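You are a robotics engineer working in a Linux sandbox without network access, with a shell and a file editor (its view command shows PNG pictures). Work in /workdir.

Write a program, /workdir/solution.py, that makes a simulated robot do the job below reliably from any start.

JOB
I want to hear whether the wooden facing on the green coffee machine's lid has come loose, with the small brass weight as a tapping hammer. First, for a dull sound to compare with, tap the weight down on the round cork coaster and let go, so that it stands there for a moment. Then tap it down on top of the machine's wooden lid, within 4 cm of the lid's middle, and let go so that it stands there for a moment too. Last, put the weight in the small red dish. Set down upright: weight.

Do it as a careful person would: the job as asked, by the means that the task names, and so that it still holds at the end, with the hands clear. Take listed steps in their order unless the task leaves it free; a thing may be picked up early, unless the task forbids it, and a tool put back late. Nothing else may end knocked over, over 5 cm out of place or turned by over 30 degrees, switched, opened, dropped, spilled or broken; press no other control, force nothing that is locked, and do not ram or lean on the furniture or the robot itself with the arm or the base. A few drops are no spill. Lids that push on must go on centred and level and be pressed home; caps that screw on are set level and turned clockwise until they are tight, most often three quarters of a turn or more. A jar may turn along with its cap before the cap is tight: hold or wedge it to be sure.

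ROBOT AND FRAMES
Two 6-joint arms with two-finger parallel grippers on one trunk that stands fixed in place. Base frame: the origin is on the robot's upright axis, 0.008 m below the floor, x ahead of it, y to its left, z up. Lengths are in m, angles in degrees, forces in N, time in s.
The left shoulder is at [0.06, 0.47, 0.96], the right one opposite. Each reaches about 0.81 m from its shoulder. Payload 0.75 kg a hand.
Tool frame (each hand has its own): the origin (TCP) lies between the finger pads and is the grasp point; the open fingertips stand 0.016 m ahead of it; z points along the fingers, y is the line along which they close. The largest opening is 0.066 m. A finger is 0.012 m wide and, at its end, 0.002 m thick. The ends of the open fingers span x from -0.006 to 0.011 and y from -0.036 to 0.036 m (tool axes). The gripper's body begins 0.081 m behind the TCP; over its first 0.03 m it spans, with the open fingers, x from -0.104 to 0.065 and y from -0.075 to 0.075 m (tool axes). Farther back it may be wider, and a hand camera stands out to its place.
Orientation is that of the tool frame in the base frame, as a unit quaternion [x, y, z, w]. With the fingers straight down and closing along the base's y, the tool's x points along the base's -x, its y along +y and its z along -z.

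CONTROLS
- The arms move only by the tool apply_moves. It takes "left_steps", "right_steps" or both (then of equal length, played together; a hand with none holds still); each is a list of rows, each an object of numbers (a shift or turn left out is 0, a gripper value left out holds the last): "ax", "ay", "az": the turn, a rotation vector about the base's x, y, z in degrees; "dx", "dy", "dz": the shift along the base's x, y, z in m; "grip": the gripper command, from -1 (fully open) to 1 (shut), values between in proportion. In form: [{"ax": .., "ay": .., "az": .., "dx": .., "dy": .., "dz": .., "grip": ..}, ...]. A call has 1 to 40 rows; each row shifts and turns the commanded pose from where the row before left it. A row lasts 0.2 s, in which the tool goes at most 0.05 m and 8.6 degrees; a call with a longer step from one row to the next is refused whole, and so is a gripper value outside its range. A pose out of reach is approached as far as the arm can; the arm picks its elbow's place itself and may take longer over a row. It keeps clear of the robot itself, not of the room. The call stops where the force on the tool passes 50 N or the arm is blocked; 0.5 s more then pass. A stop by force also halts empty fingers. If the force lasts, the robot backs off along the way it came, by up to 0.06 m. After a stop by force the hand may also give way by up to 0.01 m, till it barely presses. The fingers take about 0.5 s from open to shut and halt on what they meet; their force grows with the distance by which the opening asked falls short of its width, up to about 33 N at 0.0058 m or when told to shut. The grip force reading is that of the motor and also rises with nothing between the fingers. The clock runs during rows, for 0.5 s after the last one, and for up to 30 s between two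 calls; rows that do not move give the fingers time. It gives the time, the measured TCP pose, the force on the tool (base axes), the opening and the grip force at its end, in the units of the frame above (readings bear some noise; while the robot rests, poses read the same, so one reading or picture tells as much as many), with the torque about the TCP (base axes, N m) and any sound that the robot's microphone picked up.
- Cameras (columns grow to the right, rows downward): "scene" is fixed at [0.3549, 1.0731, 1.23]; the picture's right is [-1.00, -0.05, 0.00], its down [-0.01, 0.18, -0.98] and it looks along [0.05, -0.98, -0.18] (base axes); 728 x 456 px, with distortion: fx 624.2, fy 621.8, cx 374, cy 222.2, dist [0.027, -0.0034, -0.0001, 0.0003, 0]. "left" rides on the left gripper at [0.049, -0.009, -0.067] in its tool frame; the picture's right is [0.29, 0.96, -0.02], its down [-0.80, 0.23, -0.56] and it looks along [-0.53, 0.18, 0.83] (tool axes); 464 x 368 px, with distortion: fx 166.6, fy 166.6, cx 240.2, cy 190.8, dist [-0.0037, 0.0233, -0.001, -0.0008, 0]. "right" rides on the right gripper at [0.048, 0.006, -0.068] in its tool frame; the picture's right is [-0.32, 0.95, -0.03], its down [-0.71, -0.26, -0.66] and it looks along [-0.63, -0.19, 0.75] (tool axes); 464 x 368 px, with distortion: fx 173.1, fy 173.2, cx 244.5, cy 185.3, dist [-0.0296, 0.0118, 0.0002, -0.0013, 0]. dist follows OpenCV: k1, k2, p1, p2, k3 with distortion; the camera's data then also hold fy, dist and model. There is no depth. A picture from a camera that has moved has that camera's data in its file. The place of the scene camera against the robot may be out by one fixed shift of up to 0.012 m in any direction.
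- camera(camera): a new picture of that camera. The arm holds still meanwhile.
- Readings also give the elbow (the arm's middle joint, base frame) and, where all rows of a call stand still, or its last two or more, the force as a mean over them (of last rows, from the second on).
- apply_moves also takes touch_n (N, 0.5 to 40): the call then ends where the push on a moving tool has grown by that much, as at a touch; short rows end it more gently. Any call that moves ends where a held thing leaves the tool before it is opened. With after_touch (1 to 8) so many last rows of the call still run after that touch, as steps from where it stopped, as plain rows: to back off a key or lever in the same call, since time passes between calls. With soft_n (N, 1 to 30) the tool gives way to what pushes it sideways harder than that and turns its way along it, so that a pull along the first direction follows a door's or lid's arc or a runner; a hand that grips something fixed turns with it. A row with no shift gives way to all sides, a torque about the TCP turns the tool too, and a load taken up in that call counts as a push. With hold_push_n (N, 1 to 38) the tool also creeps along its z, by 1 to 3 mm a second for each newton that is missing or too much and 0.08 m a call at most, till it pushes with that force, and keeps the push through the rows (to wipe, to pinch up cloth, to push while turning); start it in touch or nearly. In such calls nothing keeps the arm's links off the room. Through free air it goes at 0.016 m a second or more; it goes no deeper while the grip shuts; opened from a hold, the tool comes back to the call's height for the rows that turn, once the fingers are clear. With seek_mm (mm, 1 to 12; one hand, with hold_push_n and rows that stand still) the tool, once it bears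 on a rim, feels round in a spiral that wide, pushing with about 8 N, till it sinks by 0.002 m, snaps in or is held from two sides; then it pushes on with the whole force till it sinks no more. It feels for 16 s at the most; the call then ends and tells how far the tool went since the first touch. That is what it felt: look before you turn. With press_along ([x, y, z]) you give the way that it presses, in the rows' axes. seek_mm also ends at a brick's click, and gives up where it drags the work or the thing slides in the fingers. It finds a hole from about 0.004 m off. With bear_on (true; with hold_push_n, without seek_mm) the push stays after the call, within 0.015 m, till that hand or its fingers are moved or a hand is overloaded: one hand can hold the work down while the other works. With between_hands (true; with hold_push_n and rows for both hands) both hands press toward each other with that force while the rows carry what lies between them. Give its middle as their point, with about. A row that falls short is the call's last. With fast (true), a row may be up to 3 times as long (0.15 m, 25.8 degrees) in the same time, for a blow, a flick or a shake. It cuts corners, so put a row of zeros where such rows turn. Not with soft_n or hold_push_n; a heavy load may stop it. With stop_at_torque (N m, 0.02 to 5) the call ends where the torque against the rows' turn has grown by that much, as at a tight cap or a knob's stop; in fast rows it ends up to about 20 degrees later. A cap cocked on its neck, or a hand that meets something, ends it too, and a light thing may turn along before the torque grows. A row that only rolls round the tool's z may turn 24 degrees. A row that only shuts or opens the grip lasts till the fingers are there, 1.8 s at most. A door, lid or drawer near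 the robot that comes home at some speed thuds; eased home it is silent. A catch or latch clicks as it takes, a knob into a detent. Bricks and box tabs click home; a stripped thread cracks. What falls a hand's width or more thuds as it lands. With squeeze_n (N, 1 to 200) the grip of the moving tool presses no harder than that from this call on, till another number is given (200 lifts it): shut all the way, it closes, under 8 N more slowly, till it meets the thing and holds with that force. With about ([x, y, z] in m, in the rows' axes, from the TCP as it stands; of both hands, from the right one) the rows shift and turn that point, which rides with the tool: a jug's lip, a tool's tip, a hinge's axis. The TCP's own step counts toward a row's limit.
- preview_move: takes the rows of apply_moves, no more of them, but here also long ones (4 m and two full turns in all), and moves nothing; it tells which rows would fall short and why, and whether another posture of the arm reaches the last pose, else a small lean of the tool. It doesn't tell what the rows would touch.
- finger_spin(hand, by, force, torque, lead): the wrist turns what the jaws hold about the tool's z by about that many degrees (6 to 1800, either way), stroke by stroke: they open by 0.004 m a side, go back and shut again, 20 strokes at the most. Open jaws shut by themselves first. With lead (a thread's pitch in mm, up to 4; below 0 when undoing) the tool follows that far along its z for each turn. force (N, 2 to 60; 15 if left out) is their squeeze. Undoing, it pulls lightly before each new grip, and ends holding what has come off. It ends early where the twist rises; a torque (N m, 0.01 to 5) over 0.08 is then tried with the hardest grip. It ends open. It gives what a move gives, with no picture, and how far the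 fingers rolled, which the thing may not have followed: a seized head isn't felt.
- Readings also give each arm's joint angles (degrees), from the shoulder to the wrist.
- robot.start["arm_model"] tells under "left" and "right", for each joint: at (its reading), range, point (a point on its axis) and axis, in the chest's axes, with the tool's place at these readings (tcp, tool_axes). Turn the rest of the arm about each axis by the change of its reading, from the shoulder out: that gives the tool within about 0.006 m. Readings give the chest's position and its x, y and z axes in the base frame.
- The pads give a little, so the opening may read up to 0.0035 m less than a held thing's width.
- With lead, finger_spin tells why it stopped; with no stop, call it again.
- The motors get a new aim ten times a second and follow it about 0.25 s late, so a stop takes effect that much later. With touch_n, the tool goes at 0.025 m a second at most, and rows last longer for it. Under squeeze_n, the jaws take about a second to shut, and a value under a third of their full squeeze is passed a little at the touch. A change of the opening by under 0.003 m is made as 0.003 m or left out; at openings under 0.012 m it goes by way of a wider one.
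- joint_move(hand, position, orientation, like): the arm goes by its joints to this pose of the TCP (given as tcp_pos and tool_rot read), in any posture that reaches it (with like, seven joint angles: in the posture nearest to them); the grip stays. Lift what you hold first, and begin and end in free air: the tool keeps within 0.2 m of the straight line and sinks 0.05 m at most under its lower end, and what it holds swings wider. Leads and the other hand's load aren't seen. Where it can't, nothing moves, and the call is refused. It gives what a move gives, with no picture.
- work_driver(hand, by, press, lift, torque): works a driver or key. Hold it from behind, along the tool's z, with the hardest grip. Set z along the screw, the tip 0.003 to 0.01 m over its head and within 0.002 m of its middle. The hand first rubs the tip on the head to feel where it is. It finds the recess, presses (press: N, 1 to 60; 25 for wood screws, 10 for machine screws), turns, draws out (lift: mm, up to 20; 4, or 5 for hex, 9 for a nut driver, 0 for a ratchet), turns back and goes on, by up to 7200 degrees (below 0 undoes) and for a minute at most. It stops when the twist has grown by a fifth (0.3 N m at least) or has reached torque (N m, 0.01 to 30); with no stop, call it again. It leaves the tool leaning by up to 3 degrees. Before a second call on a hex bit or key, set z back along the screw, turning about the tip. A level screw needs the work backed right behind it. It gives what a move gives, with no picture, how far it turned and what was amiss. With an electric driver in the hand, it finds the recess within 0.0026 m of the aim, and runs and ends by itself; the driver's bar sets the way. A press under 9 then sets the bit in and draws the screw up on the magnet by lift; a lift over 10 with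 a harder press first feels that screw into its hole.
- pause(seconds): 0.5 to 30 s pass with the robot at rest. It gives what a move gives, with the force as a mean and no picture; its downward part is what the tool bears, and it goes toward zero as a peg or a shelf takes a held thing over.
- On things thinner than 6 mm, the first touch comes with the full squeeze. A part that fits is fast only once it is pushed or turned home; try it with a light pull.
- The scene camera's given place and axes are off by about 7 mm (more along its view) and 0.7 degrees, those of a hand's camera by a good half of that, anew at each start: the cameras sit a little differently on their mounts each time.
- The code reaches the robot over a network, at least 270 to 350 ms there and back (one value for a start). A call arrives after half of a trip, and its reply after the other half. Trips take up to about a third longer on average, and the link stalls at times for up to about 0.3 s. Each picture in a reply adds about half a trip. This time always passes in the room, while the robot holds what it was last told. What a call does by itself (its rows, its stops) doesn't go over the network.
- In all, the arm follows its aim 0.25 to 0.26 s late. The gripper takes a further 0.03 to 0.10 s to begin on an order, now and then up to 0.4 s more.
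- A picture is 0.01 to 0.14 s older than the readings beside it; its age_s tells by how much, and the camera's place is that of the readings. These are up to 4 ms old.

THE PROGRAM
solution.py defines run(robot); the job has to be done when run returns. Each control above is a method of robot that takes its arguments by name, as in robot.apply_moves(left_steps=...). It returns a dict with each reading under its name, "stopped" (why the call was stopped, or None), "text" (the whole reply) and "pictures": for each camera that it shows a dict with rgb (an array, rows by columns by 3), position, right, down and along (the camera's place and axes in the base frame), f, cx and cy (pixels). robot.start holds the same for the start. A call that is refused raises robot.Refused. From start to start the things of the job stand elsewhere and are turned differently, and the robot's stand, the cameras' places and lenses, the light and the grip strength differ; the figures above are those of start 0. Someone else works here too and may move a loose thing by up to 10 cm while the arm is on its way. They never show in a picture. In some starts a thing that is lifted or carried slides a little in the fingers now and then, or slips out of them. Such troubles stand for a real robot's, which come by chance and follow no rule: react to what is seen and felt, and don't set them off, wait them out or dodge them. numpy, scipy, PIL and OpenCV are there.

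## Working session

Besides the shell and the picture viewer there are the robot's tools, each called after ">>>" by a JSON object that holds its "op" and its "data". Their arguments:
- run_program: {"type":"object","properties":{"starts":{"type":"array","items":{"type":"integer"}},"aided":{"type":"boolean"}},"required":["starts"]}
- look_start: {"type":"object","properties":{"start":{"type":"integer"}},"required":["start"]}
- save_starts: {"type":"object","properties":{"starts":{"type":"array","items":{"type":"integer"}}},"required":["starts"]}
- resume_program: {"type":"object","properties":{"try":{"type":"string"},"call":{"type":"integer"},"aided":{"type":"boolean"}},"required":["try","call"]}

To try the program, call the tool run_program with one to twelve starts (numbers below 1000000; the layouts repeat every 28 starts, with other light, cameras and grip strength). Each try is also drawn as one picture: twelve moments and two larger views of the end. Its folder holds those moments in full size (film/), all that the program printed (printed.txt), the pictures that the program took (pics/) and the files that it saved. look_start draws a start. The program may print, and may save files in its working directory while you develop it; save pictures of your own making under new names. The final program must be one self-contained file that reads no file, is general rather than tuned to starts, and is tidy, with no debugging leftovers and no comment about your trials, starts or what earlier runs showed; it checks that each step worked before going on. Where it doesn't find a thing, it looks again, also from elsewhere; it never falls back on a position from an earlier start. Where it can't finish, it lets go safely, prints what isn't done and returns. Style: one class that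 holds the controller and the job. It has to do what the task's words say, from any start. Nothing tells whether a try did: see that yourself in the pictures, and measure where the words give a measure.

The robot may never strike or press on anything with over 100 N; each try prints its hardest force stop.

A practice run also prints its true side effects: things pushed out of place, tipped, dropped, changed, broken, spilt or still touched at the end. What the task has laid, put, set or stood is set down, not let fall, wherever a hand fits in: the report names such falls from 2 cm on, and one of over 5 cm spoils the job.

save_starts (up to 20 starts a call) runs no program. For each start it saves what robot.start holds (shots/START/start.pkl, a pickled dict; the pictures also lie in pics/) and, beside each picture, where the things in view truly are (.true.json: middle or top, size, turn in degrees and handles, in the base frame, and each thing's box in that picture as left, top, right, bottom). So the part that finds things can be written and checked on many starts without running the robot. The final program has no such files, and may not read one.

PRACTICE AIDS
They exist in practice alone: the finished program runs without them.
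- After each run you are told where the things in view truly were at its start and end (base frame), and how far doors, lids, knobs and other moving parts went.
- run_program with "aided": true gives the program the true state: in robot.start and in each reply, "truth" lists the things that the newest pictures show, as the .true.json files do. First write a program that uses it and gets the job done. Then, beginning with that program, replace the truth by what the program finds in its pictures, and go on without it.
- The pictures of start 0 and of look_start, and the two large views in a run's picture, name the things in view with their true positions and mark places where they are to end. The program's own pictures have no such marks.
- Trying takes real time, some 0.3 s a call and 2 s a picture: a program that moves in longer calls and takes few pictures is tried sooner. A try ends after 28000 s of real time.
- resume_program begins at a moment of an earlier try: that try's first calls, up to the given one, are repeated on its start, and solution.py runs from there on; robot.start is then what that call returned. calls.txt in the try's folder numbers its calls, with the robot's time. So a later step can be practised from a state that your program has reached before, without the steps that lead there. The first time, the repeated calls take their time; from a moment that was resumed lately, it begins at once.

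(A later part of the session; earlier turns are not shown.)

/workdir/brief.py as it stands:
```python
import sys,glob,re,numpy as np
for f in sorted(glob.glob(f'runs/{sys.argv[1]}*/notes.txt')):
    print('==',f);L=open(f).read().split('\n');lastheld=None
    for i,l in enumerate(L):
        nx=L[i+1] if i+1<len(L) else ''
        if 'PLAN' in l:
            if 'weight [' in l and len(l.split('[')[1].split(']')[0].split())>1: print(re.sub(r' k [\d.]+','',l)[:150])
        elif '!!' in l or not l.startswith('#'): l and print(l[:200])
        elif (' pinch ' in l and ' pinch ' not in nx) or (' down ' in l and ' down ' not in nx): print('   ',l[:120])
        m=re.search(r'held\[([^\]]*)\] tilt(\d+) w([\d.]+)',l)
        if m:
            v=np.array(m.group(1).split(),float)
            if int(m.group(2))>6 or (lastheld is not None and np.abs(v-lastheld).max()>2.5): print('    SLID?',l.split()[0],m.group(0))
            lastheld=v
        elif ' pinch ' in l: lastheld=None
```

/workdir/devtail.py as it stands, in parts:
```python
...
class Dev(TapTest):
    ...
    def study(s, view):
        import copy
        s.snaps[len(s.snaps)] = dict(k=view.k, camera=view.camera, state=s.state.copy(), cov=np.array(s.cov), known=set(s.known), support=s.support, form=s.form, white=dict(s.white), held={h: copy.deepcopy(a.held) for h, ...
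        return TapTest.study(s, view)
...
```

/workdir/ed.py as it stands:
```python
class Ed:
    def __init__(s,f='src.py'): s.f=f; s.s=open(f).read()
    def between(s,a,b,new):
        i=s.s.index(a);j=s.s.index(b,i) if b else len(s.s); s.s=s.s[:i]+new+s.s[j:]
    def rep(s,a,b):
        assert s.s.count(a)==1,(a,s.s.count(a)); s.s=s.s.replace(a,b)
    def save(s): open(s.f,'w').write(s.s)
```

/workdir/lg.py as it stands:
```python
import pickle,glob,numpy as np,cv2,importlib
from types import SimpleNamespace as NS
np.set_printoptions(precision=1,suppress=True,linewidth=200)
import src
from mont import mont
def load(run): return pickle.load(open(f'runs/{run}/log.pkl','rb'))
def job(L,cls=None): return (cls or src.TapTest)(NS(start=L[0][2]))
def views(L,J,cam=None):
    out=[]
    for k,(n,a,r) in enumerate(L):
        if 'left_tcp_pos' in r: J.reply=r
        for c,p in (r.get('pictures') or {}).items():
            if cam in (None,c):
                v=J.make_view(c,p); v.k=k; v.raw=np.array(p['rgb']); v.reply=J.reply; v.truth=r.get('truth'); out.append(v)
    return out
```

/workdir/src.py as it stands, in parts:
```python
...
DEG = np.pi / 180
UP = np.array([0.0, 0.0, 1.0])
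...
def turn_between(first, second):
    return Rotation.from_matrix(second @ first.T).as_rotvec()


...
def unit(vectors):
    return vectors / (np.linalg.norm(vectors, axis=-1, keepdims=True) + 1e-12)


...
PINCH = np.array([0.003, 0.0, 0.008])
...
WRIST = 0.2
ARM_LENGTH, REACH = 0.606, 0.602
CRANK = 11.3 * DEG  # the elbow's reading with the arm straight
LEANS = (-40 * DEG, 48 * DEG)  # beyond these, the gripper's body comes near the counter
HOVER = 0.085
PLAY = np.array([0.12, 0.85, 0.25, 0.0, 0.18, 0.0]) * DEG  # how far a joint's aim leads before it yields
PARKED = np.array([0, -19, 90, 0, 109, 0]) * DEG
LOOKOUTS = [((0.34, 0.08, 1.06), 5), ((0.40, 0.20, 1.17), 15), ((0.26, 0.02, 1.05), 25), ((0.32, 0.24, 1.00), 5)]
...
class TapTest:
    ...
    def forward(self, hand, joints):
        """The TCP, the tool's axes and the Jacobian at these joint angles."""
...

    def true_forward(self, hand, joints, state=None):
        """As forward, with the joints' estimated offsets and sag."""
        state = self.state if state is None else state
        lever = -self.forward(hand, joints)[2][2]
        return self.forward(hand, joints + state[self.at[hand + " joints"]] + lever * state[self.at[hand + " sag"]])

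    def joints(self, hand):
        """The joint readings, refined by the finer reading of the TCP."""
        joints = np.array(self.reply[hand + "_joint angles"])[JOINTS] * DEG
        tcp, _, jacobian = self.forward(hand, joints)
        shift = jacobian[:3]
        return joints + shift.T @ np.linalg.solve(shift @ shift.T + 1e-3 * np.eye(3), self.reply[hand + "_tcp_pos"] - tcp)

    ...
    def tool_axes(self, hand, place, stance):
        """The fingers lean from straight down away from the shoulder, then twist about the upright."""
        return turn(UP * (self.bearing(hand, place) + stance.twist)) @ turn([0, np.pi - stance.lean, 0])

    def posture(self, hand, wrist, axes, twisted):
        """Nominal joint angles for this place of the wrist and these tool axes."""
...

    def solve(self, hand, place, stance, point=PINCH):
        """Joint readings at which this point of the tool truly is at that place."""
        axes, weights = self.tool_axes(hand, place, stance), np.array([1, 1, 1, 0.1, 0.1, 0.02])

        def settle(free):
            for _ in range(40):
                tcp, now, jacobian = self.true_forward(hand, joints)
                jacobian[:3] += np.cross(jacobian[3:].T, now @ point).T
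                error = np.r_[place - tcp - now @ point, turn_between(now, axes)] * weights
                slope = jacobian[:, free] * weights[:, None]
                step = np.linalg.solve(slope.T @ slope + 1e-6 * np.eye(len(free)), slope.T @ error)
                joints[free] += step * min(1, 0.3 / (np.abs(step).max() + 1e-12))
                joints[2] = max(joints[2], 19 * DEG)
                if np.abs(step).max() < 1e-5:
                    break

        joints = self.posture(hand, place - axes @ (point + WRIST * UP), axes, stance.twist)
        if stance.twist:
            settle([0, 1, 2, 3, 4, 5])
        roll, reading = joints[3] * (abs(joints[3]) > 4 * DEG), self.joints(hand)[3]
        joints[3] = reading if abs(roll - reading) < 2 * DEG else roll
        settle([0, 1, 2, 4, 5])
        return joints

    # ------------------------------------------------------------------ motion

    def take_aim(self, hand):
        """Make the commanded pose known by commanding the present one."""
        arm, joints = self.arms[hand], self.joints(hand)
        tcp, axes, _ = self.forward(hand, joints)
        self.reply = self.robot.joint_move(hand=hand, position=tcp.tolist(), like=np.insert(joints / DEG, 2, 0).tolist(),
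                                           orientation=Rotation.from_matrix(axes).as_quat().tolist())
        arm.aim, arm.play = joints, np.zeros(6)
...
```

```bash
cd /workdir && sed -n 300,690p src.py
```

```text
        for first in range(0, len(rows), 40):
            self.reply = self.robot.apply_moves(**{hand + "_steps": rows[first:first + 40]})
            if self.reply["stopped"] or "out of reach" in self.reply["text"]:
                return False
        return True

    def drive(self, hand, joints, pace=0.03):
        """Move straight in joint space, leading each joint by its friction."""
        arm = self.arms[hand]
        if arm.aim is None:
            self.take_aim(hand)
        start = self.joints(hand)
        change = joints - start
        lead = np.where(np.abs(change) > 0.06 * DEG, np.sign(change) * PLAY, arm.play)
        first = arm.aim + lead - arm.play
        last = first + change
        last[2], last[5] = max(last[2], 15 * DEG), joints[5]
        last[3] *= abs(last[3]) > 2.5 * DEG  # only an unrolled forearm lets the wrist pass straight
        sketch = [self.forward(hand, q) for q in np.linspace(first, last, 9)]
        length = 8 * max(max(np.linalg.norm(b[0] - a[0]) / pace, np.linalg.norm(turn_between(a[1], b[1])) / (7 * DEG))
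                         for a, b in zip(sketch, sketch[1:]))
        speeds = np.r_[0.5, np.ones(int(length)), 0.5] if length > 0.3 else np.ones(1)
        shares = np.r_[0, np.cumsum(speeds) / speeds.sum()]
        poses = [self.forward(hand, q) for q in [arm.aim, *(first + shares[:, None] * (last - first)), last]]
        rows = [dict(zip(("dx", "dy", "dz", "ax", "ay", "az"), np.r_[b[0] - a[0], turn_between(a[1], b[1]) / DEG].tolist()))
                for a, b in zip(poses, poses[1:])]
        arm.parked = False
        if not self.send(hand, rows):
            self.send(hand, [{"dz": 0.015}] * 3)
            arm.aim = None
            return False
        arm.aim, arm.play = last, np.clip(lead + joints - self.joints(hand), -PLAY, PLAY)
        return True

    def set_jaws(self, hand, opening, **options):
        rows = [{"grip": float(1 - 2 * opening / OPEN)}] + [{"dx": 0.0}] * 3
        self.reply = self.robot.apply_moves(**{hand + "_steps": rows}, **options)
        return self.reply[hand + "_width"]

    def clearance(self, points):
        """How far these points keep from the counter, the robot's stand, the machine and the dish."""
        x, y, z = np.moveaxis(self.local("dish", points), -1, 0)
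        return np.min([points[..., 2] - self.thing("counter")[2], box_distance(points, *ROBOT_STAND),
                       box_distance(np.stack([np.hypot(x, y), z], -1), (-1, -1), (0.042, 0.034)),
                       *(box_distance(self.local("lid", points), *box) for box in MACHINE)])

    def travel(self, hand, goal):
        """Go to these joint angles: up first, down last, and drawn in where something is in the way."""
        shoulder, start = self.arms[hand].points[1], self.joints(hand)
        ends = [self.true_forward(hand, joints)[:2] for joints in (start, goal)]
        top = max(tcp[2] for tcp, _ in ends)
        body = np.vstack([HAND, OPEN_TIPS])

        def room(joints):
            tcp, axes, _ = self.true_forward(hand, joints)
            return self.clearance(tcp + body @ axes.T)

        routes = []
        for radius, rise in ((1.0, 0.0), (0.55, 0.0), (0.48, 0.02), (0.42, 0.04), (0.34, 0.06)):
            route = [start]
            for tcp, axes in ends:
                out = unit((tcp - shoulder) * [1, 1, 0])
                via = np.r_[(shoulder + out * min(radius, (tcp - shoulder) @ out))[:2], top + rise]
                while np.linalg.norm(via - WRIST * axes[:, 2] - shoulder) > REACH:
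                    via -= 0.005 * out
                if np.linalg.norm(via - tcp) > 0.03:
                    stance = Stance(np.arctan2(axes[:, 2] @ out, -axes[2, 2]))
                    route.append(self.solve(hand, via, stance, np.zeros(3)))
            route.append(goal)
            least = min(room(q) for a, b in zip(route, route[1:]) for q in np.linspace(a, b, 15))
            routes.append((least, route))
            if least > min(0.04, room(start) - 0.004, room(goal) - 0.004):
                break
        pace = 0.04 if self.arms[hand].held is None else 0.03
        return all(self.drive(hand, joints, pace) for joints in max(routes, key=lambda r: r[0])[1][1:])

    def park(self, hand):
        arm = self.arms[hand]
        if not arm.parked and np.abs(self.joints(hand) - PARKED).max() > 5 * DEG:
            if not any(self.travel(hand, PARKED) for _ in range(3)):
                raise Unfinished(f"the {hand} arm is held up")
        arm.parked = True

    def give_room(self, hand):
        self.park(HANDS[1 - HANDS.index(hand)])

    # ------------------------------------------------------------------ cameras

    def snap(self, camera):
        return self.make_view(camera, self.robot.camera(camera=camera)["pictures"][camera])

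    def make_view(self, camera, picture):
        axes = Rotation.from_matrix(np.c_[picture["right"], picture["down"], picture["along"]]).as_matrix()
        view = SimpleNamespace(
            camera=camera, position=np.array(picture["position"], float), axes=axes,
            focal=np.array([picture["f"], picture.get("fy", picture["f"])]), centre=[picture["cx"], picture["cy"]],
            dist=picture.get("dist", np.zeros(5)), rgb=cv2.GaussianBlur(np.float32(picture["rgb"]), (0, 0), 0.7))
        if camera in HANDS:
            view.joints, view.opening = self.joints(camera), self.reply[camera + "_width"]
            tcp, tool, _ = self.forward(camera, view.joints)
            view.mount = tool.T @ (view.position - tcp), tool.T @ axes
        return view

    def true_mount(self, view, state):
        error = state[self.at[view.camera]]
        twist = turn(error[3:])
        return TIPS + twist @ (view.mount[0] + error[:3] - TIPS), twist @ view.mount[1]

    def camera_pose(self, view, state):
        if view.camera not in HANDS:
            error = state[self.at[view.camera]]
            return view.position + error[:3], turn(error[3:]) @ view.axes
        tcp, tool, _ = self.true_forward(view.camera, view.joints, state)
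        position, axes = self.true_mount(view, state)
        slack = state[self.at["slack"]]
        return tcp + tool @ position + slack[:3], turn(slack[3:]) @ tool @ axes

    def project(self, view, points, pose=None):
        position, axes = pose or self.camera_pose(view, self.state)
        local = (points - position) @ axes
        x, y = np.moveaxis(local[..., :2] / np.maximum(local[..., 2:], 0.003), -1, 0)
        k1, k2, p1, p2, k3 = view.dist
        r2 = np.minimum(x * x + y * y, 4.0)
        gain = 1 + r2 * (k1 + r2 * (k2 + r2 * k3)) + 2 * np.clip(p1 * y + p2 * x, -0.02, 0.02)
        return np.stack([x * gain + p2 * r2, y * gain + p1 * r2], -1) * view.focal + view.centre

    def calibrate(self, hand, views):
        """Find where the camera sits against the fingers, from their edges; mostly they are the darker."""
        edges = np.concatenate([FINGER_EDGES, FINGER_EDGES[:, ::-1] * [1, -1, 1]])
        sides = np.repeat([0.5, -0.5], len(FINGER_EDGES))[:, None] * [0, 1, 0]
        points, best = np.linspace(edges[:, 0], edges[:, 1], 7)[1:-1], np.zeros(3)
        for step, wide, deep in ((0.001, 11, 22), (0.00025, 5, 8)):
            across = np.arange(-wide, wide + 1) * step
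            shifts = best + grid(across, across, np.arange(-deep, deep + 1) * step) @ views[0].mount[1].T
            score = 0
            for view in views:
                ends = self.project(view, edges + sides[:, None] * view.opening - best, view.mount)
                inward, grey = 1.5 * unit(ends[:, 1] - ends[:, 0])[:, ::-1] * [-1, 1], view.rgb.mean(-1)
                pixels = self.project(view, points + sides * view.opening - shifts[:, None, None], view.mount)
                inner, outer = sample(grey, pixels + inward), sample(grey, pixels - inward)
                contrast = (outer - inner) / (np.maximum(outer, inner) + 30)
                score = score + np.abs(np.clip(contrast, -0.2, 0.5)).mean((1, 2))
            best = shifts[np.argmax(score)]
        self.state[self.at[hand][:3]] = best

    def prepare(self, view):
        """Balance the colours on the white counter, and mark what the hand itself hides."""
        floor = grid(np.arange(0.26, 0.56, 0.01), np.arange(-0.2, 0.22, 0.01), [self.thing("counter")[2]])
        view.free = np.ones(view.rgb.shape[:2], np.float32)
        if view.camera in HANDS:
            mount, held = self.true_mount(view, self.state), self.arms[view.camera].held
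            for part in FINGER:
                for side in (1, -1):
                    self.blot(view.free, self.project(view, (part + [0, view.opening / 2, 0]) * [1, side, 1], mount), 3)
            if held is not None:
                self.blot(view.free, self.project(view, held.foot + np.vstack(WEIGHT) @ held.axes.T, mount), 8)
        pixels = self.project(view, floor)
        colours = sample(view.rgb, pixels)[sample(view.free, pixels) > 0.99]
        colours = colours[(colours.max(1) < 245) & (colours.min(1) > np.maximum(60, 0.6 * colours.max(1)))]
        if view.camera in self.white:
            colours = colours[np.hypot(*tints(colours / self.white[view.camera])) < 0.12]
        if len(colours) > 60:
            self.white[view.camera] = np.median(colours, 0)
        view.colour = view.rgb / np.float32(self.white.get(view.camera, 160))
        view.tints = tints(view.colour)
        view.bare = np.float32((np.hypot(*view.tints) < 0.18) & (view.colour.min(-1) > 0.4))

    @staticmethod
    def blot(mask, pixels, margin):
        hull = cv2.convexHull(np.int32(np.clip(pixels, -5000, 5000).round()))
        cv2.fillConvexPoly(mask, hull, 0)
        cv2.polylines(mask, [hull], True, 0, 2 * margin)

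    # ------------------------------------------------------------------ finding things

    @staticmethod
    def likeness(name, red, yellow):
        """How well tints suit a thing, from 0 to 1."""
        crimson = ramp(red - 0.5 * np.maximum(yellow, 0), 0.2, 0.4)
        if name == "dish":
            return crimson
        if name == "weight":
            return ramp(yellow - 0.8 * np.abs(red), 0.05, 0.8)
        if name == "machine":
            return ramp(-red, 0.08, 0.2)
        return ramp(red + yellow, 0.25, 0.5) * ramp(red, 0.04, 0.14) * (1 - crimson)

    def coverage(self, view, free, image, points):
        """The image's mean over those of the points that show, and their share."""
        pixels = self.project(view, points)
        shown = sample(free, pixels) > 0.99
        return (sample(image, pixels) * shown).sum(-1) / np.maximum(shown.sum(-1), 1), shown.mean(-1)

    def candidates(self, name):
        """Poses that a thing may have, and what it would rest on."""
        pose = self.thing(name)
        if name in self.known:
            span = np.arange(-0.132, 0.133, 0.004 if name == "lid" else 0.003)
            places = pose[:2] + grid(span, span)
        else:
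            places = grid(np.arange(0.16, 0.8, 0.005), np.arange(-0.42, 0.46, 0.005))
        poses = np.c_[places, np.tile(pose[2:], (len(places), 1))]
        if name != "weight":
            return poses, np.full(len(poses), "counter")
        coaster, dish, lid = (self.local(other, poses[:, :3])[:, :2] for other in THINGS[:3])
        on = {"coaster": np.hypot(*coaster.T) < 0.040, "dish": np.hypot(*dish.T) < 0.022,
              "lid": box_distance(lid, (-0.13, -0.035), (0.07, 0.035)) < 0}
        on["counter"] = ~on["coaster"] & ~on["lid"] & (np.hypot(*dish.T) > 0.040)
        supports = np.repeat(list(on), [chosen.sum() for chosen in on.values()])
        poses = np.vstack([poses[chosen] for chosen in on.values()])
        for support in on:
            poses[supports == support, 2] = self.seat(support)[2]
        return poses, supports

    def search(self, view, free, name):
        """The pose at which the thing's colour best fills its shape and ends at its edge."""
        likeness, height = self.likeness(name, *view.tints), SHAPES[name][0][:, 2].max()
        if name == "weight":
            inner = rings(0.006, 0.012, 0.018, count=6)
        elif name == "lid":
            inner = grid(np.linspace(-0.058, 0.04, 6), [-0.02, 0, 0.02], [height])
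            outer = np.vstack([grid(np.linspace(-0.06, 0.04, 6), [-0.044, 0.044], [height]),
                               grid([-0.078, 0.094], [-0.02, 0, 0.02], [height]), grid([0.07], [-0.03, 0.03], [height])])
        else:
            radius = SHAPES[name][0][:, 0].max()
            inner = np.vstack([rings(0.82 * radius, height, count=16), rings(0.4 * radius, height, count=6)])
            outer = rings(1.25 * radius, height, count=20)
        poses, supports = self.candidates(name)
        likely = self.coverage(view, free, likeness, self.placed(poses, inner[::3] * [0.6, 0.6, 1]))[0] > 0.2
        poses, supports, last = poses[likely], supports[likely], self.thing(name)
        if not len(poses):
            return None
        if name == "lid":
            yaws = last[3] + np.arange(-8, 9, 4) * DEG if name in self.known else np.arange(124, 237, 8) * DEG
            poses, supports = np.repeat(poses, len(yaws), 0), np.repeat(supports, len(yaws))
            poses[:, 3] = np.resize(yaws, len(poses))
        if name == "weight":
            middle = self.placed(poses, [0, 0, 0.015])
            sight = unit(middle - view.position)
            across, halo = unit(np.cross(sight, view.axes[:, 1])), rings(0.022, 0, count=14)
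            around = middle + halo[:, :1] * across + halo[:, 1:2] * np.cross(sight, across)
        else:
            around = self.placed(poses, outer)
        filled, shown = self.coverage(view, free, likeness, self.placed(poses, inner))
        spilt, shown_around = self.coverage(view, free, likeness, around)
        score = (filled - spilt) * (np.minimum(shown, shown_around) > (0.6 if name == "weight" else 0.35))
        if name == "weight":
            score *= np.where(supports == "counter", ramp(self.coverage(view, free, view.bare, around)[0], 0.05, 0.25), 1)
        if name in self.known:
            score -= 0.08 * ramp(np.linalg.norm(poses[:, :3] - last[:3], axis=1), 0, 0.03)
        elif name == "lid":
            casing = np.vstack([grid([-0.085, -0.12], [-0.02, 0.02], [0.227]), grid([-0.04, 0.04], [0], [0.15, 0.17])])
            green = self.coverage(view, free, self.likeness("machine", *view.tints), self.placed(poses, casing))[0]
            score *= ramp(green, 0.1, 0.4)
        best = score.argmax()
        self.note("search", name, score[best])
        return SimpleNamespace(pose=poses[best], support=str(supports[best]), form=name, score=score[best])

    def tell_form(self, view, found):
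        """Settle whether the weight stands or lies, and which way, by the silhouette that fits best."""
        standing = "weight's top" if found.support == "dish" else "weight"
        probe = self.project(view, self.placed(found.pose, [[0, 0, 0.014], [0.001, 0, 0.014], [0, 0.001, 0.014]]))
        slope = (probe[1:] - probe[0]).T / 0.001
        half, slip = (int(min(size * np.linalg.norm(slope, 2), 90)) + 2 for size in (0.022, 0.008))
        if half < 17:
            found.form = self.form if self.form == "lying weight" else standing
            return
        size = 2 * (half + slip) + 1
        patch = cv2.getRectSubPix(np.float32(self.likeness("weight", *view.tints)), (size, size), probe[0].tolist())
        forms = [(standing, 0)] + [("lying weight", yaw) for yaw in np.arange(0, 360, 10) * DEG]
        fits = []
        for form, yaw in forms:
            pose, mask = np.r_[found.pose[:3], yaw, found.pose[4]], np.ones((8 * half + 4,) * 2, np.float32)
            for part in SHAPES[form]:
                self.blot(mask, 4 * (self.project(view, self.placed(pose, part)) - probe[0] + half) + 1.5, 0)
            mask = cv2.resize(1 - mask, None, fx=0.25, fy=0.25, interpolation=cv2.INTER_AREA)
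            _, match, _, corner = cv2.minMaxLoc(cv2.matchTemplate(patch, mask, cv2.TM_CCOEFF_NORMED))
            pose[:2] += np.linalg.lstsq(slope, np.subtract(corner, slip), rcond=0.2)[0]
            familiar = (form == "lying weight") == (self.form == "lying weight")
            fits.append((match + familiar * (0.02 + 0.3 / half), form, pose))
        self.note("form", fits, half)
        _, found.form, found.pose = max(fits, key=lambda fit: fit[0])

    def outline(self, view, form, pose, state):
        """Points of the thing's shape on its silhouette, their pixels and outward normals."""
        camera = self.camera_pose(view, state)
        drawn = [np.float32(self.project(view, self.placed(pose, part), camera)) for part in SHAPES[form]]
        orders = [cv2.convexHull(pixels, returnPoints=False)[:, 0] for pixels in drawn]
        found = []
        for k, (part, pixels, order) in enumerate(zip(SHAPES[form], drawn, orders)):
            loop = np.r_[order, order[0]]
            run = np.r_[0, np.cumsum(np.linalg.norm(np.diff(pixels[loop], axis=0), axis=1))]
            marks = np.linspace(0, run[-1], 12 if k else 36, endpoint=False)
            points, ahead = (np.stack([np.interp(marks + d, run, c) for c in part[loop].T], -1) for d in (0, run[-1] / 500))
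            here, there = (self.project(view, self.placed(pose, p), camera) for p in (points, ahead))
            for row in zip(points, here, unit(there - here)[:, ::-1] * [1, -1]):
                if all(cv2.pointPolygonTest(drawn[j][orders[j]], row[1].tolist(), True) < -2
                       for j in range(len(drawn)) if j != k):
                    found.append(row)
        return [np.array(column) for column in zip(*found)]

    def edges(self, view, free, form, pose, state, reach):
        """Where the thing's colour ends along each normal of its outline, up to reach metres off."""
        points, pixels, normals = self.outline(view, form, pose, state)
        depth = (self.placed(pose, points) - view.position) @ view.axes[:, 2]
        span = np.clip(reach * view.focal[0] / np.maximum(depth, 0.03), 3.5, 16)
        track = pixels[:, None] + (span[:, None] * np.linspace(-1, 1, 41))[..., None] * normals[:, None]
        colours = sample(view.colour, track)
        mix = {"coaster": (1, 1), "dish": (1, 0), "lid": (1.5, 0.3)}.get(form, (-0.5, 1))

        def tint(colour):
            return np.stack(tints(colour), -1) @ mix

        inner, outer = np.median(colours[:, :10], 1), np.median(colours[:, -10:], 1)
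        contrast = tint(inner) - tint(outer)
        excess = np.clip((tint(colours) - tint((inner + outer) / 2)[:, None]) / np.maximum(contrast, 0.05)[:, None], -0.3, 0.3)
        last = np.cumsum(excess, 1).argmax(1)
        good = (contrast > 0.15) & (last > 4) & (last < 35) & (sample(free, track).min(1) > 0.99)
        rows = np.flatnonzero(good)
        return points[rows], (track[rows, last[rows]] + track[rows, last[rows] + 1]) / 2, normals[rows]

    def sight(self, view, name):
        """Look for one thing in a picture and fuse its outline; True where it was seen."""
        free, slots = view.free.copy(), self.at[name]
        if name != "weight" and "weight" in self.known:
            self.blot(free, self.project(view, self.placed(self.thing("weight"), np.vstack(SHAPES[self.form]))), 2)
        found, needed = self.search(view, free, name), 0.15 if name == "weight" else 0.4
        if found is None or found.score < needed:
            return False
        unchanged = name in self.known
        if name == "weight":
            self.tell_form(view, found)
            unchanged = unchanged and (found.support, found.form) == (self.support, self.form)
        if unchanged:
            found.pose[3] = self.thing(name)[3] + wrap(found.pose[3] - self.thing(name)[3])
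        own = [view.camera] + ([view.camera + " joints", view.camera + " sag", "slack"] if view.camera in HANDS else [])
        index = np.concatenate([self.at[key] for key in own + [name, "edge"]])
        self.forget(self.at["edge"], 0, 0.5)
        before = self.state.copy(), self.cov.copy()
        for moved in [False] * unchanged + [True] * bool(found.score > needed + 0.2):
            if moved:
                self.forget(slots[[0, 1, 3]], found.pose[[0, 1, 3]], [0.1, 0.1, 0.3])
                if name == "weight":
                    self.rest_weight(found.support)
            state = self.state.copy()
            state[slots] = found.pose
            for reach in (0.008, 0.004):
                points, pixels, normals = self.edges(view, free, found.form, state[slots], state, reach)
                if len(points) < 12:
                    break

                def misfit(x):
                    drawn = self.project(view, self.placed(x[slots], points), self.camera_pose(view, x))
                    return ((drawn - pixels) * normals).sum(1) + x[self.at["edge"]]

                state, cov, surprise, left = self.fuse(misfit, index, state)
            else:
                self.note("fit", name, view, pixels, moved, surprise, left, state)
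                if surprise < 20 and np.median(np.abs(left)) < 1.2:
                    self.state, self.cov = state, cov
                    self.known.add(name)
                    if name == "weight":
                        self.support, self.form = found.support, found.form
                    return True
        self.state, self.cov = before
        return False

    def study(self, view):
        """Fuse all that a picture shows; gives the names of the things seen."""
        self.forget(self.at["slack"], 0, [0.0005] * 3 + [0.15 * DEG] * 3)
        if view.camera in HANDS:
            index = self.at[view.camera + " joints"]
            self.cov[index, index] += (0.04 * DEG) ** 2
        self.prepare(view)
        self.note("view", view)
        carrying = any(arm.held is not None for arm in self.arms.values())
        skipped = {"weight": carrying, "lid": view.camera not in HANDS}
        seen = {name for name in THINGS if not skipped.get(name) and self.sight(view, name)}
        self.note("studied", view, seen)
        return seen

    def look(self, camera):
        return self.study(self.snap(camera))

    def overlook(self, hand, place, lean):
        """Take a picture from this place (y counts toward the hand's own side)."""
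        self.give_room(hand)
        side = np.sign(self.arms[hand].points[1, 1])
        self.travel(hand, self.solve(hand, np.multiply(place, [1, side, 1]), Stance(lean * DEG)))
        self.reply = self.robot.pause(seconds=0.5)
        return self.snap(hand)
```

```bash
cd /workdir && ls runs runs/008_start1 && python3 brief.py 008 | head -150
```

```text
runs:
003_start0
004_start12
004_start22
004_start4
004_start7
005_start16
006_start0
006_start4
006_start7
007_start0
007_start4
007_start7
008_start1
008_start2
008_start3
008_start4
008_start5
008_start6
009_start2

runs/008_start1:
calls.txt
drawn.pkl
film
film.png
log.pkl
notes.txt
pics
printed.txt
snaps.pkl
solution.py
== runs/008_start1/notes.txt
#25 PLAN coaster left cost 0.1 [18.  0. 18.] counter weight [281.9 -16.  788. ] t 44.2 ([0.299, 0.144, 0.804], 0.788, 0)
    #36 pinch [-0.9  1.2 -1.1] F [-5.1, 5.6, 5.2] 0.066 ([0.299, 0.144, 0.804], 0.788, 0)
    #53 down [ 0.8 -2.5  0.5] F [-0.3, -2.9, 10.2] 0.0214 ([0.281, -0.014, 0.809], 0.794, 0)
#59 PLAN lid right cost 0.7 [24.  0. 24.] coaster weight [ 491.5  -47.5 1024.4] t 99.8 ([0.281, -0.014, 0.809], 0.794, 0)
    #73 pinch [-0.5 -1.1  0.4] F [0.2, -0.9, 3.5] 0.066 ([0.281, -0.014, 0.809], 0.794, 0)
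    SLID? #79 held[ 2.3  0.5 -1.4] tilt20 w0.0211
    SLID? #80 held[ 2.4  0.7 -1.4] tilt20 w0.0211
#81 apply_moves t=144.6 !! ['right hand out of reach, approached as far as the arm can: row 8 (row 8: joint 5 at its end (1 is at the shoulder); short by 0.012 m and 4.0 degrees)']
#82 apply_moves t=145.7 !! ['right hand out of reach, approached as far as the arm can: row 1 (row 1: joint 5 at its end (1 is at the shoulder); short by 0.013 m and 0.0 degrees)']
#84 apply_moves t=148.3 !! ['right hand out of reach, approached as far as the arm can: row 3 (row 3: joint 5 at its end (1 is at the shoulder); short by 0.009 m and 1.0 degrees)']
#85 apply_moves t=149.3 !! ['right hand out of reach, approached as far as the arm can: row 1 (row 1: joint 5 at its end (1 is at the shoulder); short by 0.013 m and 0.0 degrees)']
    SLID? #87 held[ 4.2  0.  -0.7] tilt43 w0.0214
#89 apply_moves t=154.1 !! ['right hand out of reach, approached as far as the arm can: row 3 (row 3: joint 5 at its end (1 is at the shoulder); short by 0.03 m and 0.0 degrees)']
#90 apply_moves t=155.1 !! ['right hand out of reach, approached as far as the arm can: row 1 (row 1: joint 5 at its end (1 is at the shoulder); short by 0.012 m and 0.0 degrees)']
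    SLID? #92 held[ 4.3  0.2 -0.2] tilt45 w0.0214
    SLID? #100 held[ 3.6 -0.5 -0.1] tilt20 w0.0214
    #124 down [-0.5 -0.3  0.8] F [6.5, 8.0, 8.6] 0.0214 ([0.505, -0.075, 1.036], 1.021, 1)
#130 PLAN dish right cost 0.9 [26.  0. 26.] lid weight [388.  124.9 793.4] t 224.4 ([0.505, -0.075, 1.036], 1.021, 0)
    #142 pinch [0.5 0.9 1.1] F [3.2, 2.8, 6.5] 0.066 ([0.505, -0.075, 1.036], 1.021, 0)
#145 apply_moves t=251.4 !! ['heard: thud', 'stopped in row 8 (right hand): the held thing left the tool; the commanded pose is now the measured one']
#146 apply_moves t=252.9 !! ['right hand out of reach, approached as far as the arm can: row 3 (row 3: the arm is stretched; short by 0.016 m and 0.0 degrees)']
== runs/008_start2/notes.txt
#25 PLAN coaster left cost 0.0 [22.  0. 22.] counter weight [ 287.5 -105.6  789.1] t 43.3 ([0.3, 0.116, 0.8], 0.785, 0)
    #36 pinch [-0.9  0.9 -0.4] F [-5.0, 7.3, 5.1] 0.066 ([0.3, 0.116, 0.8], 0.785, 0)
    #52 down [ 0.9 -0.8  0.7] F [-3.3, 9.9, 6.3] 0.0216 ([0.29, -0.094, 0.806], 0.79, 1)
#58 PLAN lid right cost 3.6 [32.  0. 32.] coaster weight [ 544.6  -46.6 1018.9] t 97.3 ([0.29, -0.096, 0.806], 0.79, 0)
    #74 pinch [-0.9  1.6  1.1] F [9.2, 11.3, -9.6] 0.066 ([0.29, -0.096, 0.806], 0.79, 0)
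#77 PLAN lid right cost 4.3 [34.  0. 34.] coaster weight [ 547.4  -43.5 1018.6] t 135.0 ([0.29, -0.096, 0.806], 0.79, 0)
    #89 pinch [-1.3 -1.1 -0.4] F [4.2, 8.6, -6.5] 0.066 ([0.29, -0.096, 0.806], 0.79, 0)
    SLID? #95 held[-2.2  8.3  4.3] tilt8 w0.0216
    #110 down [ 0.4  0.3 -1.8] F [2.7, 3.3, 5.7] 0.0213 ([0.544, -0.039, 1.036], 1.02, 2)
#116 PLAN counter right cost 7.1 [34.  0. 34.] lid weight [315.    0.  783.6] t 197.4 ([0.545, -0.038, 1.036], 1.02, 0)
    #128 pinch [-0.1  0.1  1.4] F [23.8, 21.3, 9.1] 0.066 ([0.545, -0.038, 1.036], 1.02, 0)
    #145 down [1.8 2.3 1. ] F [-0.8, -2.4, 7.1] 0.0216 ([0.318, 0.007, 0.8], 0.785, 1)
#151 PLAN dish left cost 0.3 [22.  0. 22.] counter weight [542.6 109.5 789.9] t 254.9 ([0.318, 0.009, 0.8], 0.785, 0)
    #165 pinch [-0.2  0.1  0.8] F [1.6, -3.8, -5.4] 0.0655 ([0.318, 0.009, 0.8], 0.785, 0)
    #185 down [ 3.  -1.5 -0.8] F [14.2, -9.5, 7.9] 0.0216 ([0.54, 0.11, 0.807], 0.791, 1)
== runs/008_start3/notes.txt
#24 PLAN coaster right cost 0.3 [22.  0. 22.] counter weight [ 408.9 -142.2  829.1] t 40.2 ([0.353, 0.023, 0.835], 0.818, 0)
    #36 pinch [ 0.9  0.2 -1.4] F [-8.9, -17.5, 1.7] 0.066 ([0.353, 0.023, 0.835], 0.818, 0)
    #54 down [ 1.1  2.  -1.1] F [-3.2, -1.1, 10.5] 0.0224 ([0.405, -0.141, 0.841], 0.824, 1)
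#60 PLAN lid right cost 1.8 [40.  0. 40.] coaster weight [ 548.9  -42.9 1064.9] t 102.7 ([0.405, -0.141, 0.84], 0.824, 0)
    #70 pinch [-0.4 -0.9 -0.2] F [-2.7, -2.8, 3.5] 0.066 ([0.405, -0.141, 0.84], 0.824, 0)
    SLID? #76 held[-1.6  0.6 -2. ] tilt10 w0.0224
    SLID? #78 held[-2.   1.1  0.9] tilt1 w0.0224
    #92 down [-1.6 -1.4  0.1] F [-14.5, -11.7, -6.6] 0.0224 ([0.543, -0.047, 1.081], 1.064, 1)
#98 PLAN counter right cost 8.1 [38.  0. 38.] lid weight [280.   35.  819.5] t 162.1 ([0.542, -0.048, 1.08], 1.064, 0)
    #110 pinch [-1.  -0.3  0.6] F [6.4, 7.9, 9.5] 0.066 ([0.542, -0.048, 1.08], 1.064, 0)
    #130 down [0.4 3.3 1. ] F [-1.1, -1.8, 6.6] 0.0224 ([0.28, 0.071, 0.835], 0.818, 1)
#136 PLAN dish left cost 0.5 [18.  0. 18.] counter weight [438.5 121.2 825.4] t 224.6 ([0.28, 0.071, 0.835], 0.818, 0)
    #148 pinch [ 1.1 -0.7 -1.1] F [-5.4, 8.7, 4.4] 0.066 ([0.28, 0.071, 0.835], 0.818, 0)
    #164 down [ 1.1 -0.7  1.5] F [5.3, -5.4, 11.9] 0.0224 ([0.439, 0.12, 0.841], 0.825, 0)
== runs/008_start4/notes.txt
#25 PLAN coaster left cost 0.0 [22.  0. 22.] counter weight [345.4 -99.7 801.5] t 43.7 ([0.307, -0.006, 0.805], 0.789, 0)
    #36 pinch [-0.4  0.7 -0.9] F [-7.1, 14.2, 3.8] 0.066 ([0.307, -0.006, 0.805], 0.789, 0)
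#39 apply_moves t=68.3 !! ['stopped in row 6 (left hand): the held thing left the tool; the commanded pose is now the measured one']
#47 PLAN coaster left cost 0.0 [22.  0. 22.] counter weight [ 346.6 -108.4  797.1] t 80.5 ([0.304, -0.003, 0.805], 0.789, 0)
    #58 pinch [ 0.1  0.2 -0. ] F [-3.0, 8.2, 4.0] 0.0659 ([0.304, -0.003, 0.805], 0.789, 0)
    #74 down [ 0.5 -1.5  2.7] F [4.8, -10.3, 10.0] 0.0215 ([0.343, -0.111, 0.81], 0.795, 0)
#80 PLAN lid left cost 1.1 [36.  0. 36.] coaster weight [ 546.4   35.1 1025.6] t 130.7 ([0.343, -0.11, 0.81], 0.795, 0)
    #92 pinch [ 1.   0.9 -0.3] F [6.5, -13.4, -3.1] 0.066 ([0.343, -0.11, 0.81], 0.795, 0)
    #114 down [0.7 0.4 1.7] F [-17.1, 16.8, -5.4] 0.0215 ([0.543, 0.033, 1.04], 1.024, 1)
#120 PLAN counter left cost 7.0 [36.  0. 36.] lid weight [315.  35. 789.] t 192.3 ([0.543, 0.034, 1.04], 1.024, 0)
    #134 pinch [ 1.1  1.1 -0.5] F [-22.0, 20.4, -11.4] 0.066 ([0.543, 0.034, 1.04], 1.024, 0)
    #153 down [ 0.5 -3.4  1.2] F [3.5, -4.8, 10.2] 0.0215 ([0.308, 0.029, 0.805], 0.789, 1)
#159 PLAN dish left cost 0.0 [20.  0. 20.] counter weight [524.  217.6 793.9] t 254.1 ([0.308, 0.029, 0.805], 0.789, 0)
    #169 pinch [ 0.3 -0.6  1.4] F [-6.2, 13.4, 2.4] 0.0655 ([0.308, 0.029, 0.805], 0.789, 0)
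    #187 down [ 2.4 -2.2  2.7] F [3.2, -2.5, 8.3] 0.0215 ([0.525, 0.213, 0.811], 0.795, 1)
== runs/008_start5/notes.txt
#25 PLAN coaster left cost 0.3 [18.  0. 18.] counter weight [406.6 -54.8 776.9] t 44.3 ([0.416, 0.065, 0.791], 0.776, 0)
== runs/008_start6/notes.txt
#24 PLAN coaster left cost 0.0 [22.  0. 22.] counter weight [ 298.6 -122.7  800.4] t 40.2 ([0.295, 0.127, 0.812], 0.796, 0)
    #35 pinch [ 0.1  0.2 -0.7] F [-9.2, 9.6, 4.9] 0.0661 ([0.295, 0.127, 0.812], 0.796, 0)
    #50 down [ 1.1 -2.6 -0.3] F [2.4, -7.5, 11.7] 0.0217 ([0.298, -0.122, 0.818], 0.802, 1)
#56 PLAN lid right cost 0.8 [32.  0. 32.] coaster weight [ 531.8  -57.  1030.4] t 90.2 ([0.298, -0.122, 0.818], 0.802, 0)
    #72 pinch [-0.3  0.  -0.9] F [7.0, 10.7, -10.9] 0.0661 ([0.299, -0.122, 0.818], 0.802, 0)
    #93 down [-1.2  0.1  0.3] F [-19.8, -16.4, -7.7] 0.0217 ([0.526, -0.058, 1.05], 1.034, 2)
#99 PLAN counter right cost 6.8 [30.  0. 30.] lid weight [315.    0.  795.3] t 163.7 ([0.527, -0.059, 1.05], 1.034, 0)
    #110 pinch [-0.   0.2 -1.5] F [4.3, 5.2, 8.0] 0.0658 ([0.527, -0.059, 1.05], 1.034, 0)
    #129 down [2.2 2.7 0.3] F [1.5, -0.7, 7.0] 0.0217 ([0.316, 0.002, 0.812], 0.796, 1)
#135 PLAN dish left cost 0.3 [22.  0. 22.] counter weight [527.7 187.6 801.6] t 221.6 ([0.317, 0.005, 0.812], 0.796, 0)
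    #148 pinch [-0.2  1.5  0.8] F [3.2, -5.8, -0.3] 0.0658 ([0.317, 0.005, 0.812], 0.796, 0)
    #168 down [ 1.4 -0.6 -1. ] F [3.1, -2.2, 12.6] 0.0217 ([0.526, 0.189, 0.819], 0.803, 0)
```

View /workdir/start0/pics/000_scene.png

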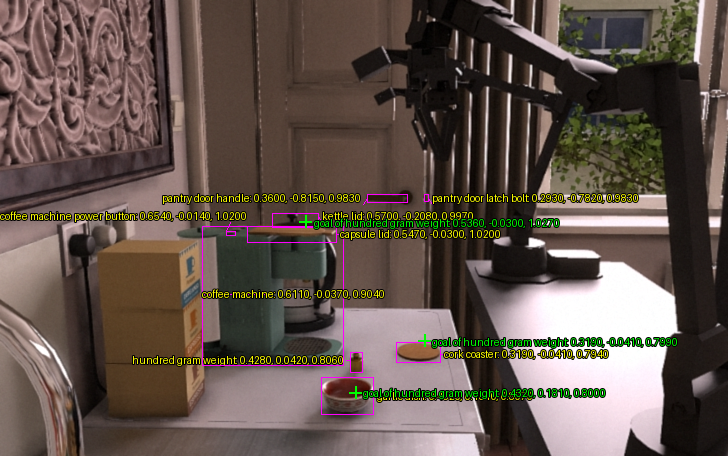

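```bash
cd /workdir && cp src.py src_v2.py && cat > e1.py <<'EOF'
from ed import Ed
e=Ed()
e.between('''    def solve(self, hand, place, stance, point=PINCH):''','''    # ------------------------------------------------------------------ motion''','''    def solve(self, hand, place, stance, point=PINCH):
        """Joint readings at which this point of the tool truly is at that place, or drawn in to the arm's reach."""
        axes, weights = self.tool_axes(hand, place, stance), np.array([1, 1, 1, 0.1, 0.1, 0.02])
        wrist = place - axes @ (point + WRIST * UP)
        out = wrist - self.arms[hand].points[1]
        beyond = max(np.hypot(*out[:2]) - np.sqrt(REACH ** 2 - out[2] ** 2), 0) * unit(out * [1, 1, 0])
        joints = self.posture(hand, wrist - beyond, axes, stance.twist)
        joints -= self.offsets(hand, joints, self.state)

        def settle(free):
            for _ in range(12):
                tcp, now, jacobian = self.true_forward(hand, joints)
                jacobian[:3] += np.cross(jacobian[3:].T, now @ point).T
                error = np.r_[place - beyond - tcp - now @ point, turn_between(now, axes)] * weights
                slope = jacobian[:, free] * weights[:, None]
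                step = np.linalg.solve(slope.T @ slope + 1e-6 * np.eye(len(free)), slope.T @ error)
                joints[free] += step * min(1, 0.05 / (np.abs(step).max() + 1e-12))
                if np.abs(step).max() < 1e-5:
                    break

        if stance.twist:
            settle([0, 1, 2, 3, 4, 5])
        roll, reading = joints[3] * (stance.twist and abs(joints[3]) > UNROLLED + 2 * DEG), self.joints(hand)[3]
        joints[3] = reading if abs(roll - reading) < (2 * DEG if roll else UNROLLED) else roll
        settle([0, 1, 2, 4, 5])
        return joints

''')
e.between('''    def true_forward(self''','''    def joints(self''','''    def offsets(self, hand, joints, state):
        """How far the joints truly are from their readings, by calibration and sag."""
        return state[self.at[hand + " joints"]] - self.forward(hand, joints)[2][2] * state[self.at[hand + " sag"]]

    def true_forward(self, hand, joints, state=None):
        return self.forward(hand, joints + self.offsets(hand, joints, self.state if state is None else state))

''')
e.rep('''        last[3] *= abs(last[3]) > 2.5 * DEG  # only an unrolled forearm lets the wrist pass straight
''','''        last[3] *= abs(joints[3]) > UNROLLED
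''')
e.rep('''LEANS = (''','''UNROLLED = 5 * DEG  # less roll of the forearm is taken as none; only so the wrist can pass straight
LEANS = (''')
e.rep('''                while np.linalg.norm(via - WRIST * axes[:, 2] - shoulder) > REACH:
                    via -= 0.005 * out
''','')
e.rep('''            self.cov[index, index] += (0.04 * DEG) ** 2''','''            self.cov[index, index] += DRIFT ** 2''')
e.rep('''PARKED = ''','''DRIFT = np.array([0.15, 0.04, 0.04, 0.2, 0.06, 0.1]) * DEG  # of the joints' offsets, between two pictures
PARKED = ''')
e.save()
d=Ed('devtail.py')
d.rep('''held={h: copy.deepcopy(a.held) for h, a in s.arms.items()})''','''held={h: a.held and SimpleNamespace(**{k: tuple(v) if k == "stance" else copy.deepcopy(v) for k, v in vars(a.held).items()}) for h, a in s.arms.items()})''')
d.save()
EOF
python3 e1.py && cat t3.py t4.py; cat runs/008_start1/printed.txt; cat runs/008_start5/printed.txt; tail -22 runs/008_start5/notes.txt | cut -c1-260
```

```text
from lg import *
from src import *
import time
L=load('007_start0');J=job(L)
print([J.arms[h].axes[0] for h in HANDS], list(L[0][2]['pictures']))
for h in HANDS:
  for lean,tw in [(20,0),(20,40),(40,90),(-35,60),(-35,-120),(40,-130),(-40,0)]:
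    p=np.array([.35,0,.81]);st=Stance(lean*DEG,tw*DEG);q=J.solve(h,p,st);t,R,_=J.true_forward(h,q)
    print(h,lean,tw,q/DEG,(t+R@PINCH-p)*1e3,turn_between(R,J.tool_axes(h,p,st))/DEG,'%.1f'%J.awkwardness(h,p-.01*UP,st,'counter'))
import collections
print(collections.Counter(tuple(sorted(pickle.load(open(f,'rb'))['pictures'])) for f in glob.glob('shots/*/start.pkl')))
from lg import *
from src import *
import time
for run in ['007_start0','007_start4','007_start7']:
    L=load(run);J=job(L);V=[v for v in views(L,J) if v.k>0]
    J.study(V[0])
    for h,S in (('right',V[1:3]),('left',V[3:5])):
        J.calibrate(h,S)
        for v in S: t=time.time();print(J.study(v),J.support,J.form,'%.2f'%(time.time()-t));J.bare_views.append(v)
    J.reply=L[0][2]
    print(len(list(J.bare_spots())))
    for form,yaw in [('weight',0)]+[('lying weight',y) for y in range(0,360,60)]:
        J.form=form;J.state[J.at['weight'][3]]=yaw*DEG;t=time.time()
        G=[g for h in HANDS for g in J.grips(h,J.thing('weight')[:3],'counter',form,range(-90,91,30))]
        try: g,goal=J.plan(G,'lid');print(form,yaw,len(G),goal,g.hand,'%.1f'%g.cost,np.r_[g.stance,g.upright]/DEG,'%.2f s'%(time.time()-t))
        except Unfinished as x: print(form,yaw,len(G),x)
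Set down and let go: coaster.
Set down and let go: lid.
The weight slipped out of the fingers.
Not done: dish (the weight is not to be seen).
Traceback (most recent call last):
  File "solution.py", line 1029, in run
    pickle.dump(Dev.snaps, open("snaps.pkl", "wb"))
    ~~~~~~~~~~~^^^^^^^^^^^^^^^^^^^^^^^^^^^^^^^^^^^^
_pickle.PicklingError: Can't pickle <class '<run_path>.Stance'>: import of module '<run_path>' failed
Not done: coaster, lid, dish (no hand can take the weight to the coaster).
#0 scene c:1.00 (Mn36 s1 r0.1 e-0.2) d:0.95 (Mn33 s0 r0.1 e0.0) w:0.63 (Mn32 s1 r0.1 e-0.3)  | c[-7.1 10.1  2.3] d[-5.5  9.2  2.3] w[-6.   9.6  2.3]
#13 right c:0.98 (n36 s0 r0.1 e-0.1) d:0.92 (n29 s0 r0.1 e-0.2) l:0.74 (Mn30 s0 r0.3 e0.1) w:0.74 (n26 s1 r0.2 e-0.4)  | c[-0.1  3.3 -0.5] d[ 0.4  4.7 -0.5] l[ 6.8  0.9 -1.3] w[ 0.5  4.2 -0.5]
#13 right c:1.00 (n18 s0 r0.1 e0.0) d:0.98 (n36 s1 r0.3 e-0.1) l:0.83 (n31 s4 r0.2 e0.2) w:0.82 (n28 s1 r0.1 e-0.4)  | c[ 1.6  1.8 -1.3] d[ 1.8  3.3 -1.3] l[ 5.  -1.2 -0.1] w[ 2.2  2.8 -1.3]
#25 left c:0.91 (n36 s2 r0.1 e-0.3) d:0.98 (n36 s1 r0.1 e0.0) l:1.00 (n37 s1 r0.2 e0.2) w:0.51 (n24 s1 r0.1 e-0.5)  | c[ 1.3 -0.3 -5.3] d[ 0.9  1.2 -5.3] l[ 5.5 -2.1 -3.4] w[ 1.6  0.6 -5.2]
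#25 left c:0.99 (n36 s1 r0.1 e-0.1) l:1.00 (n37 s1 r0.2 e0.2) w:0.72 (n28 s2 r0.2 e-0.4)  | c[ 1.6 -1.8 -4.7] l[ 5.9 -4.1 -3.8] w[ 2.2 -1.5 -4.6]
#25 PLAN coaster left cost 0.3 [18.  0. 18.] counter weight [406.6 -54.8 776.9] t 44.3 k 0.996 ([0.416, 0.065, 0.791], 0.776, 0)
#28 left c:0.99 (n18 s1 r0.1 e-0.0) w:0.96 <st0.89 ly0.85> (n29 s1 r0.3 e-0.3)  | c[-0.  -3.3 -2.8] w[ 0.5 -3.7 -2.8]
#30 left c:0.33 w:0.89 <st0.84 ly0.87> (Mn22 s1 r0.4 e-0.3)  | w[ 1.7 -3.5 -3.5]
```

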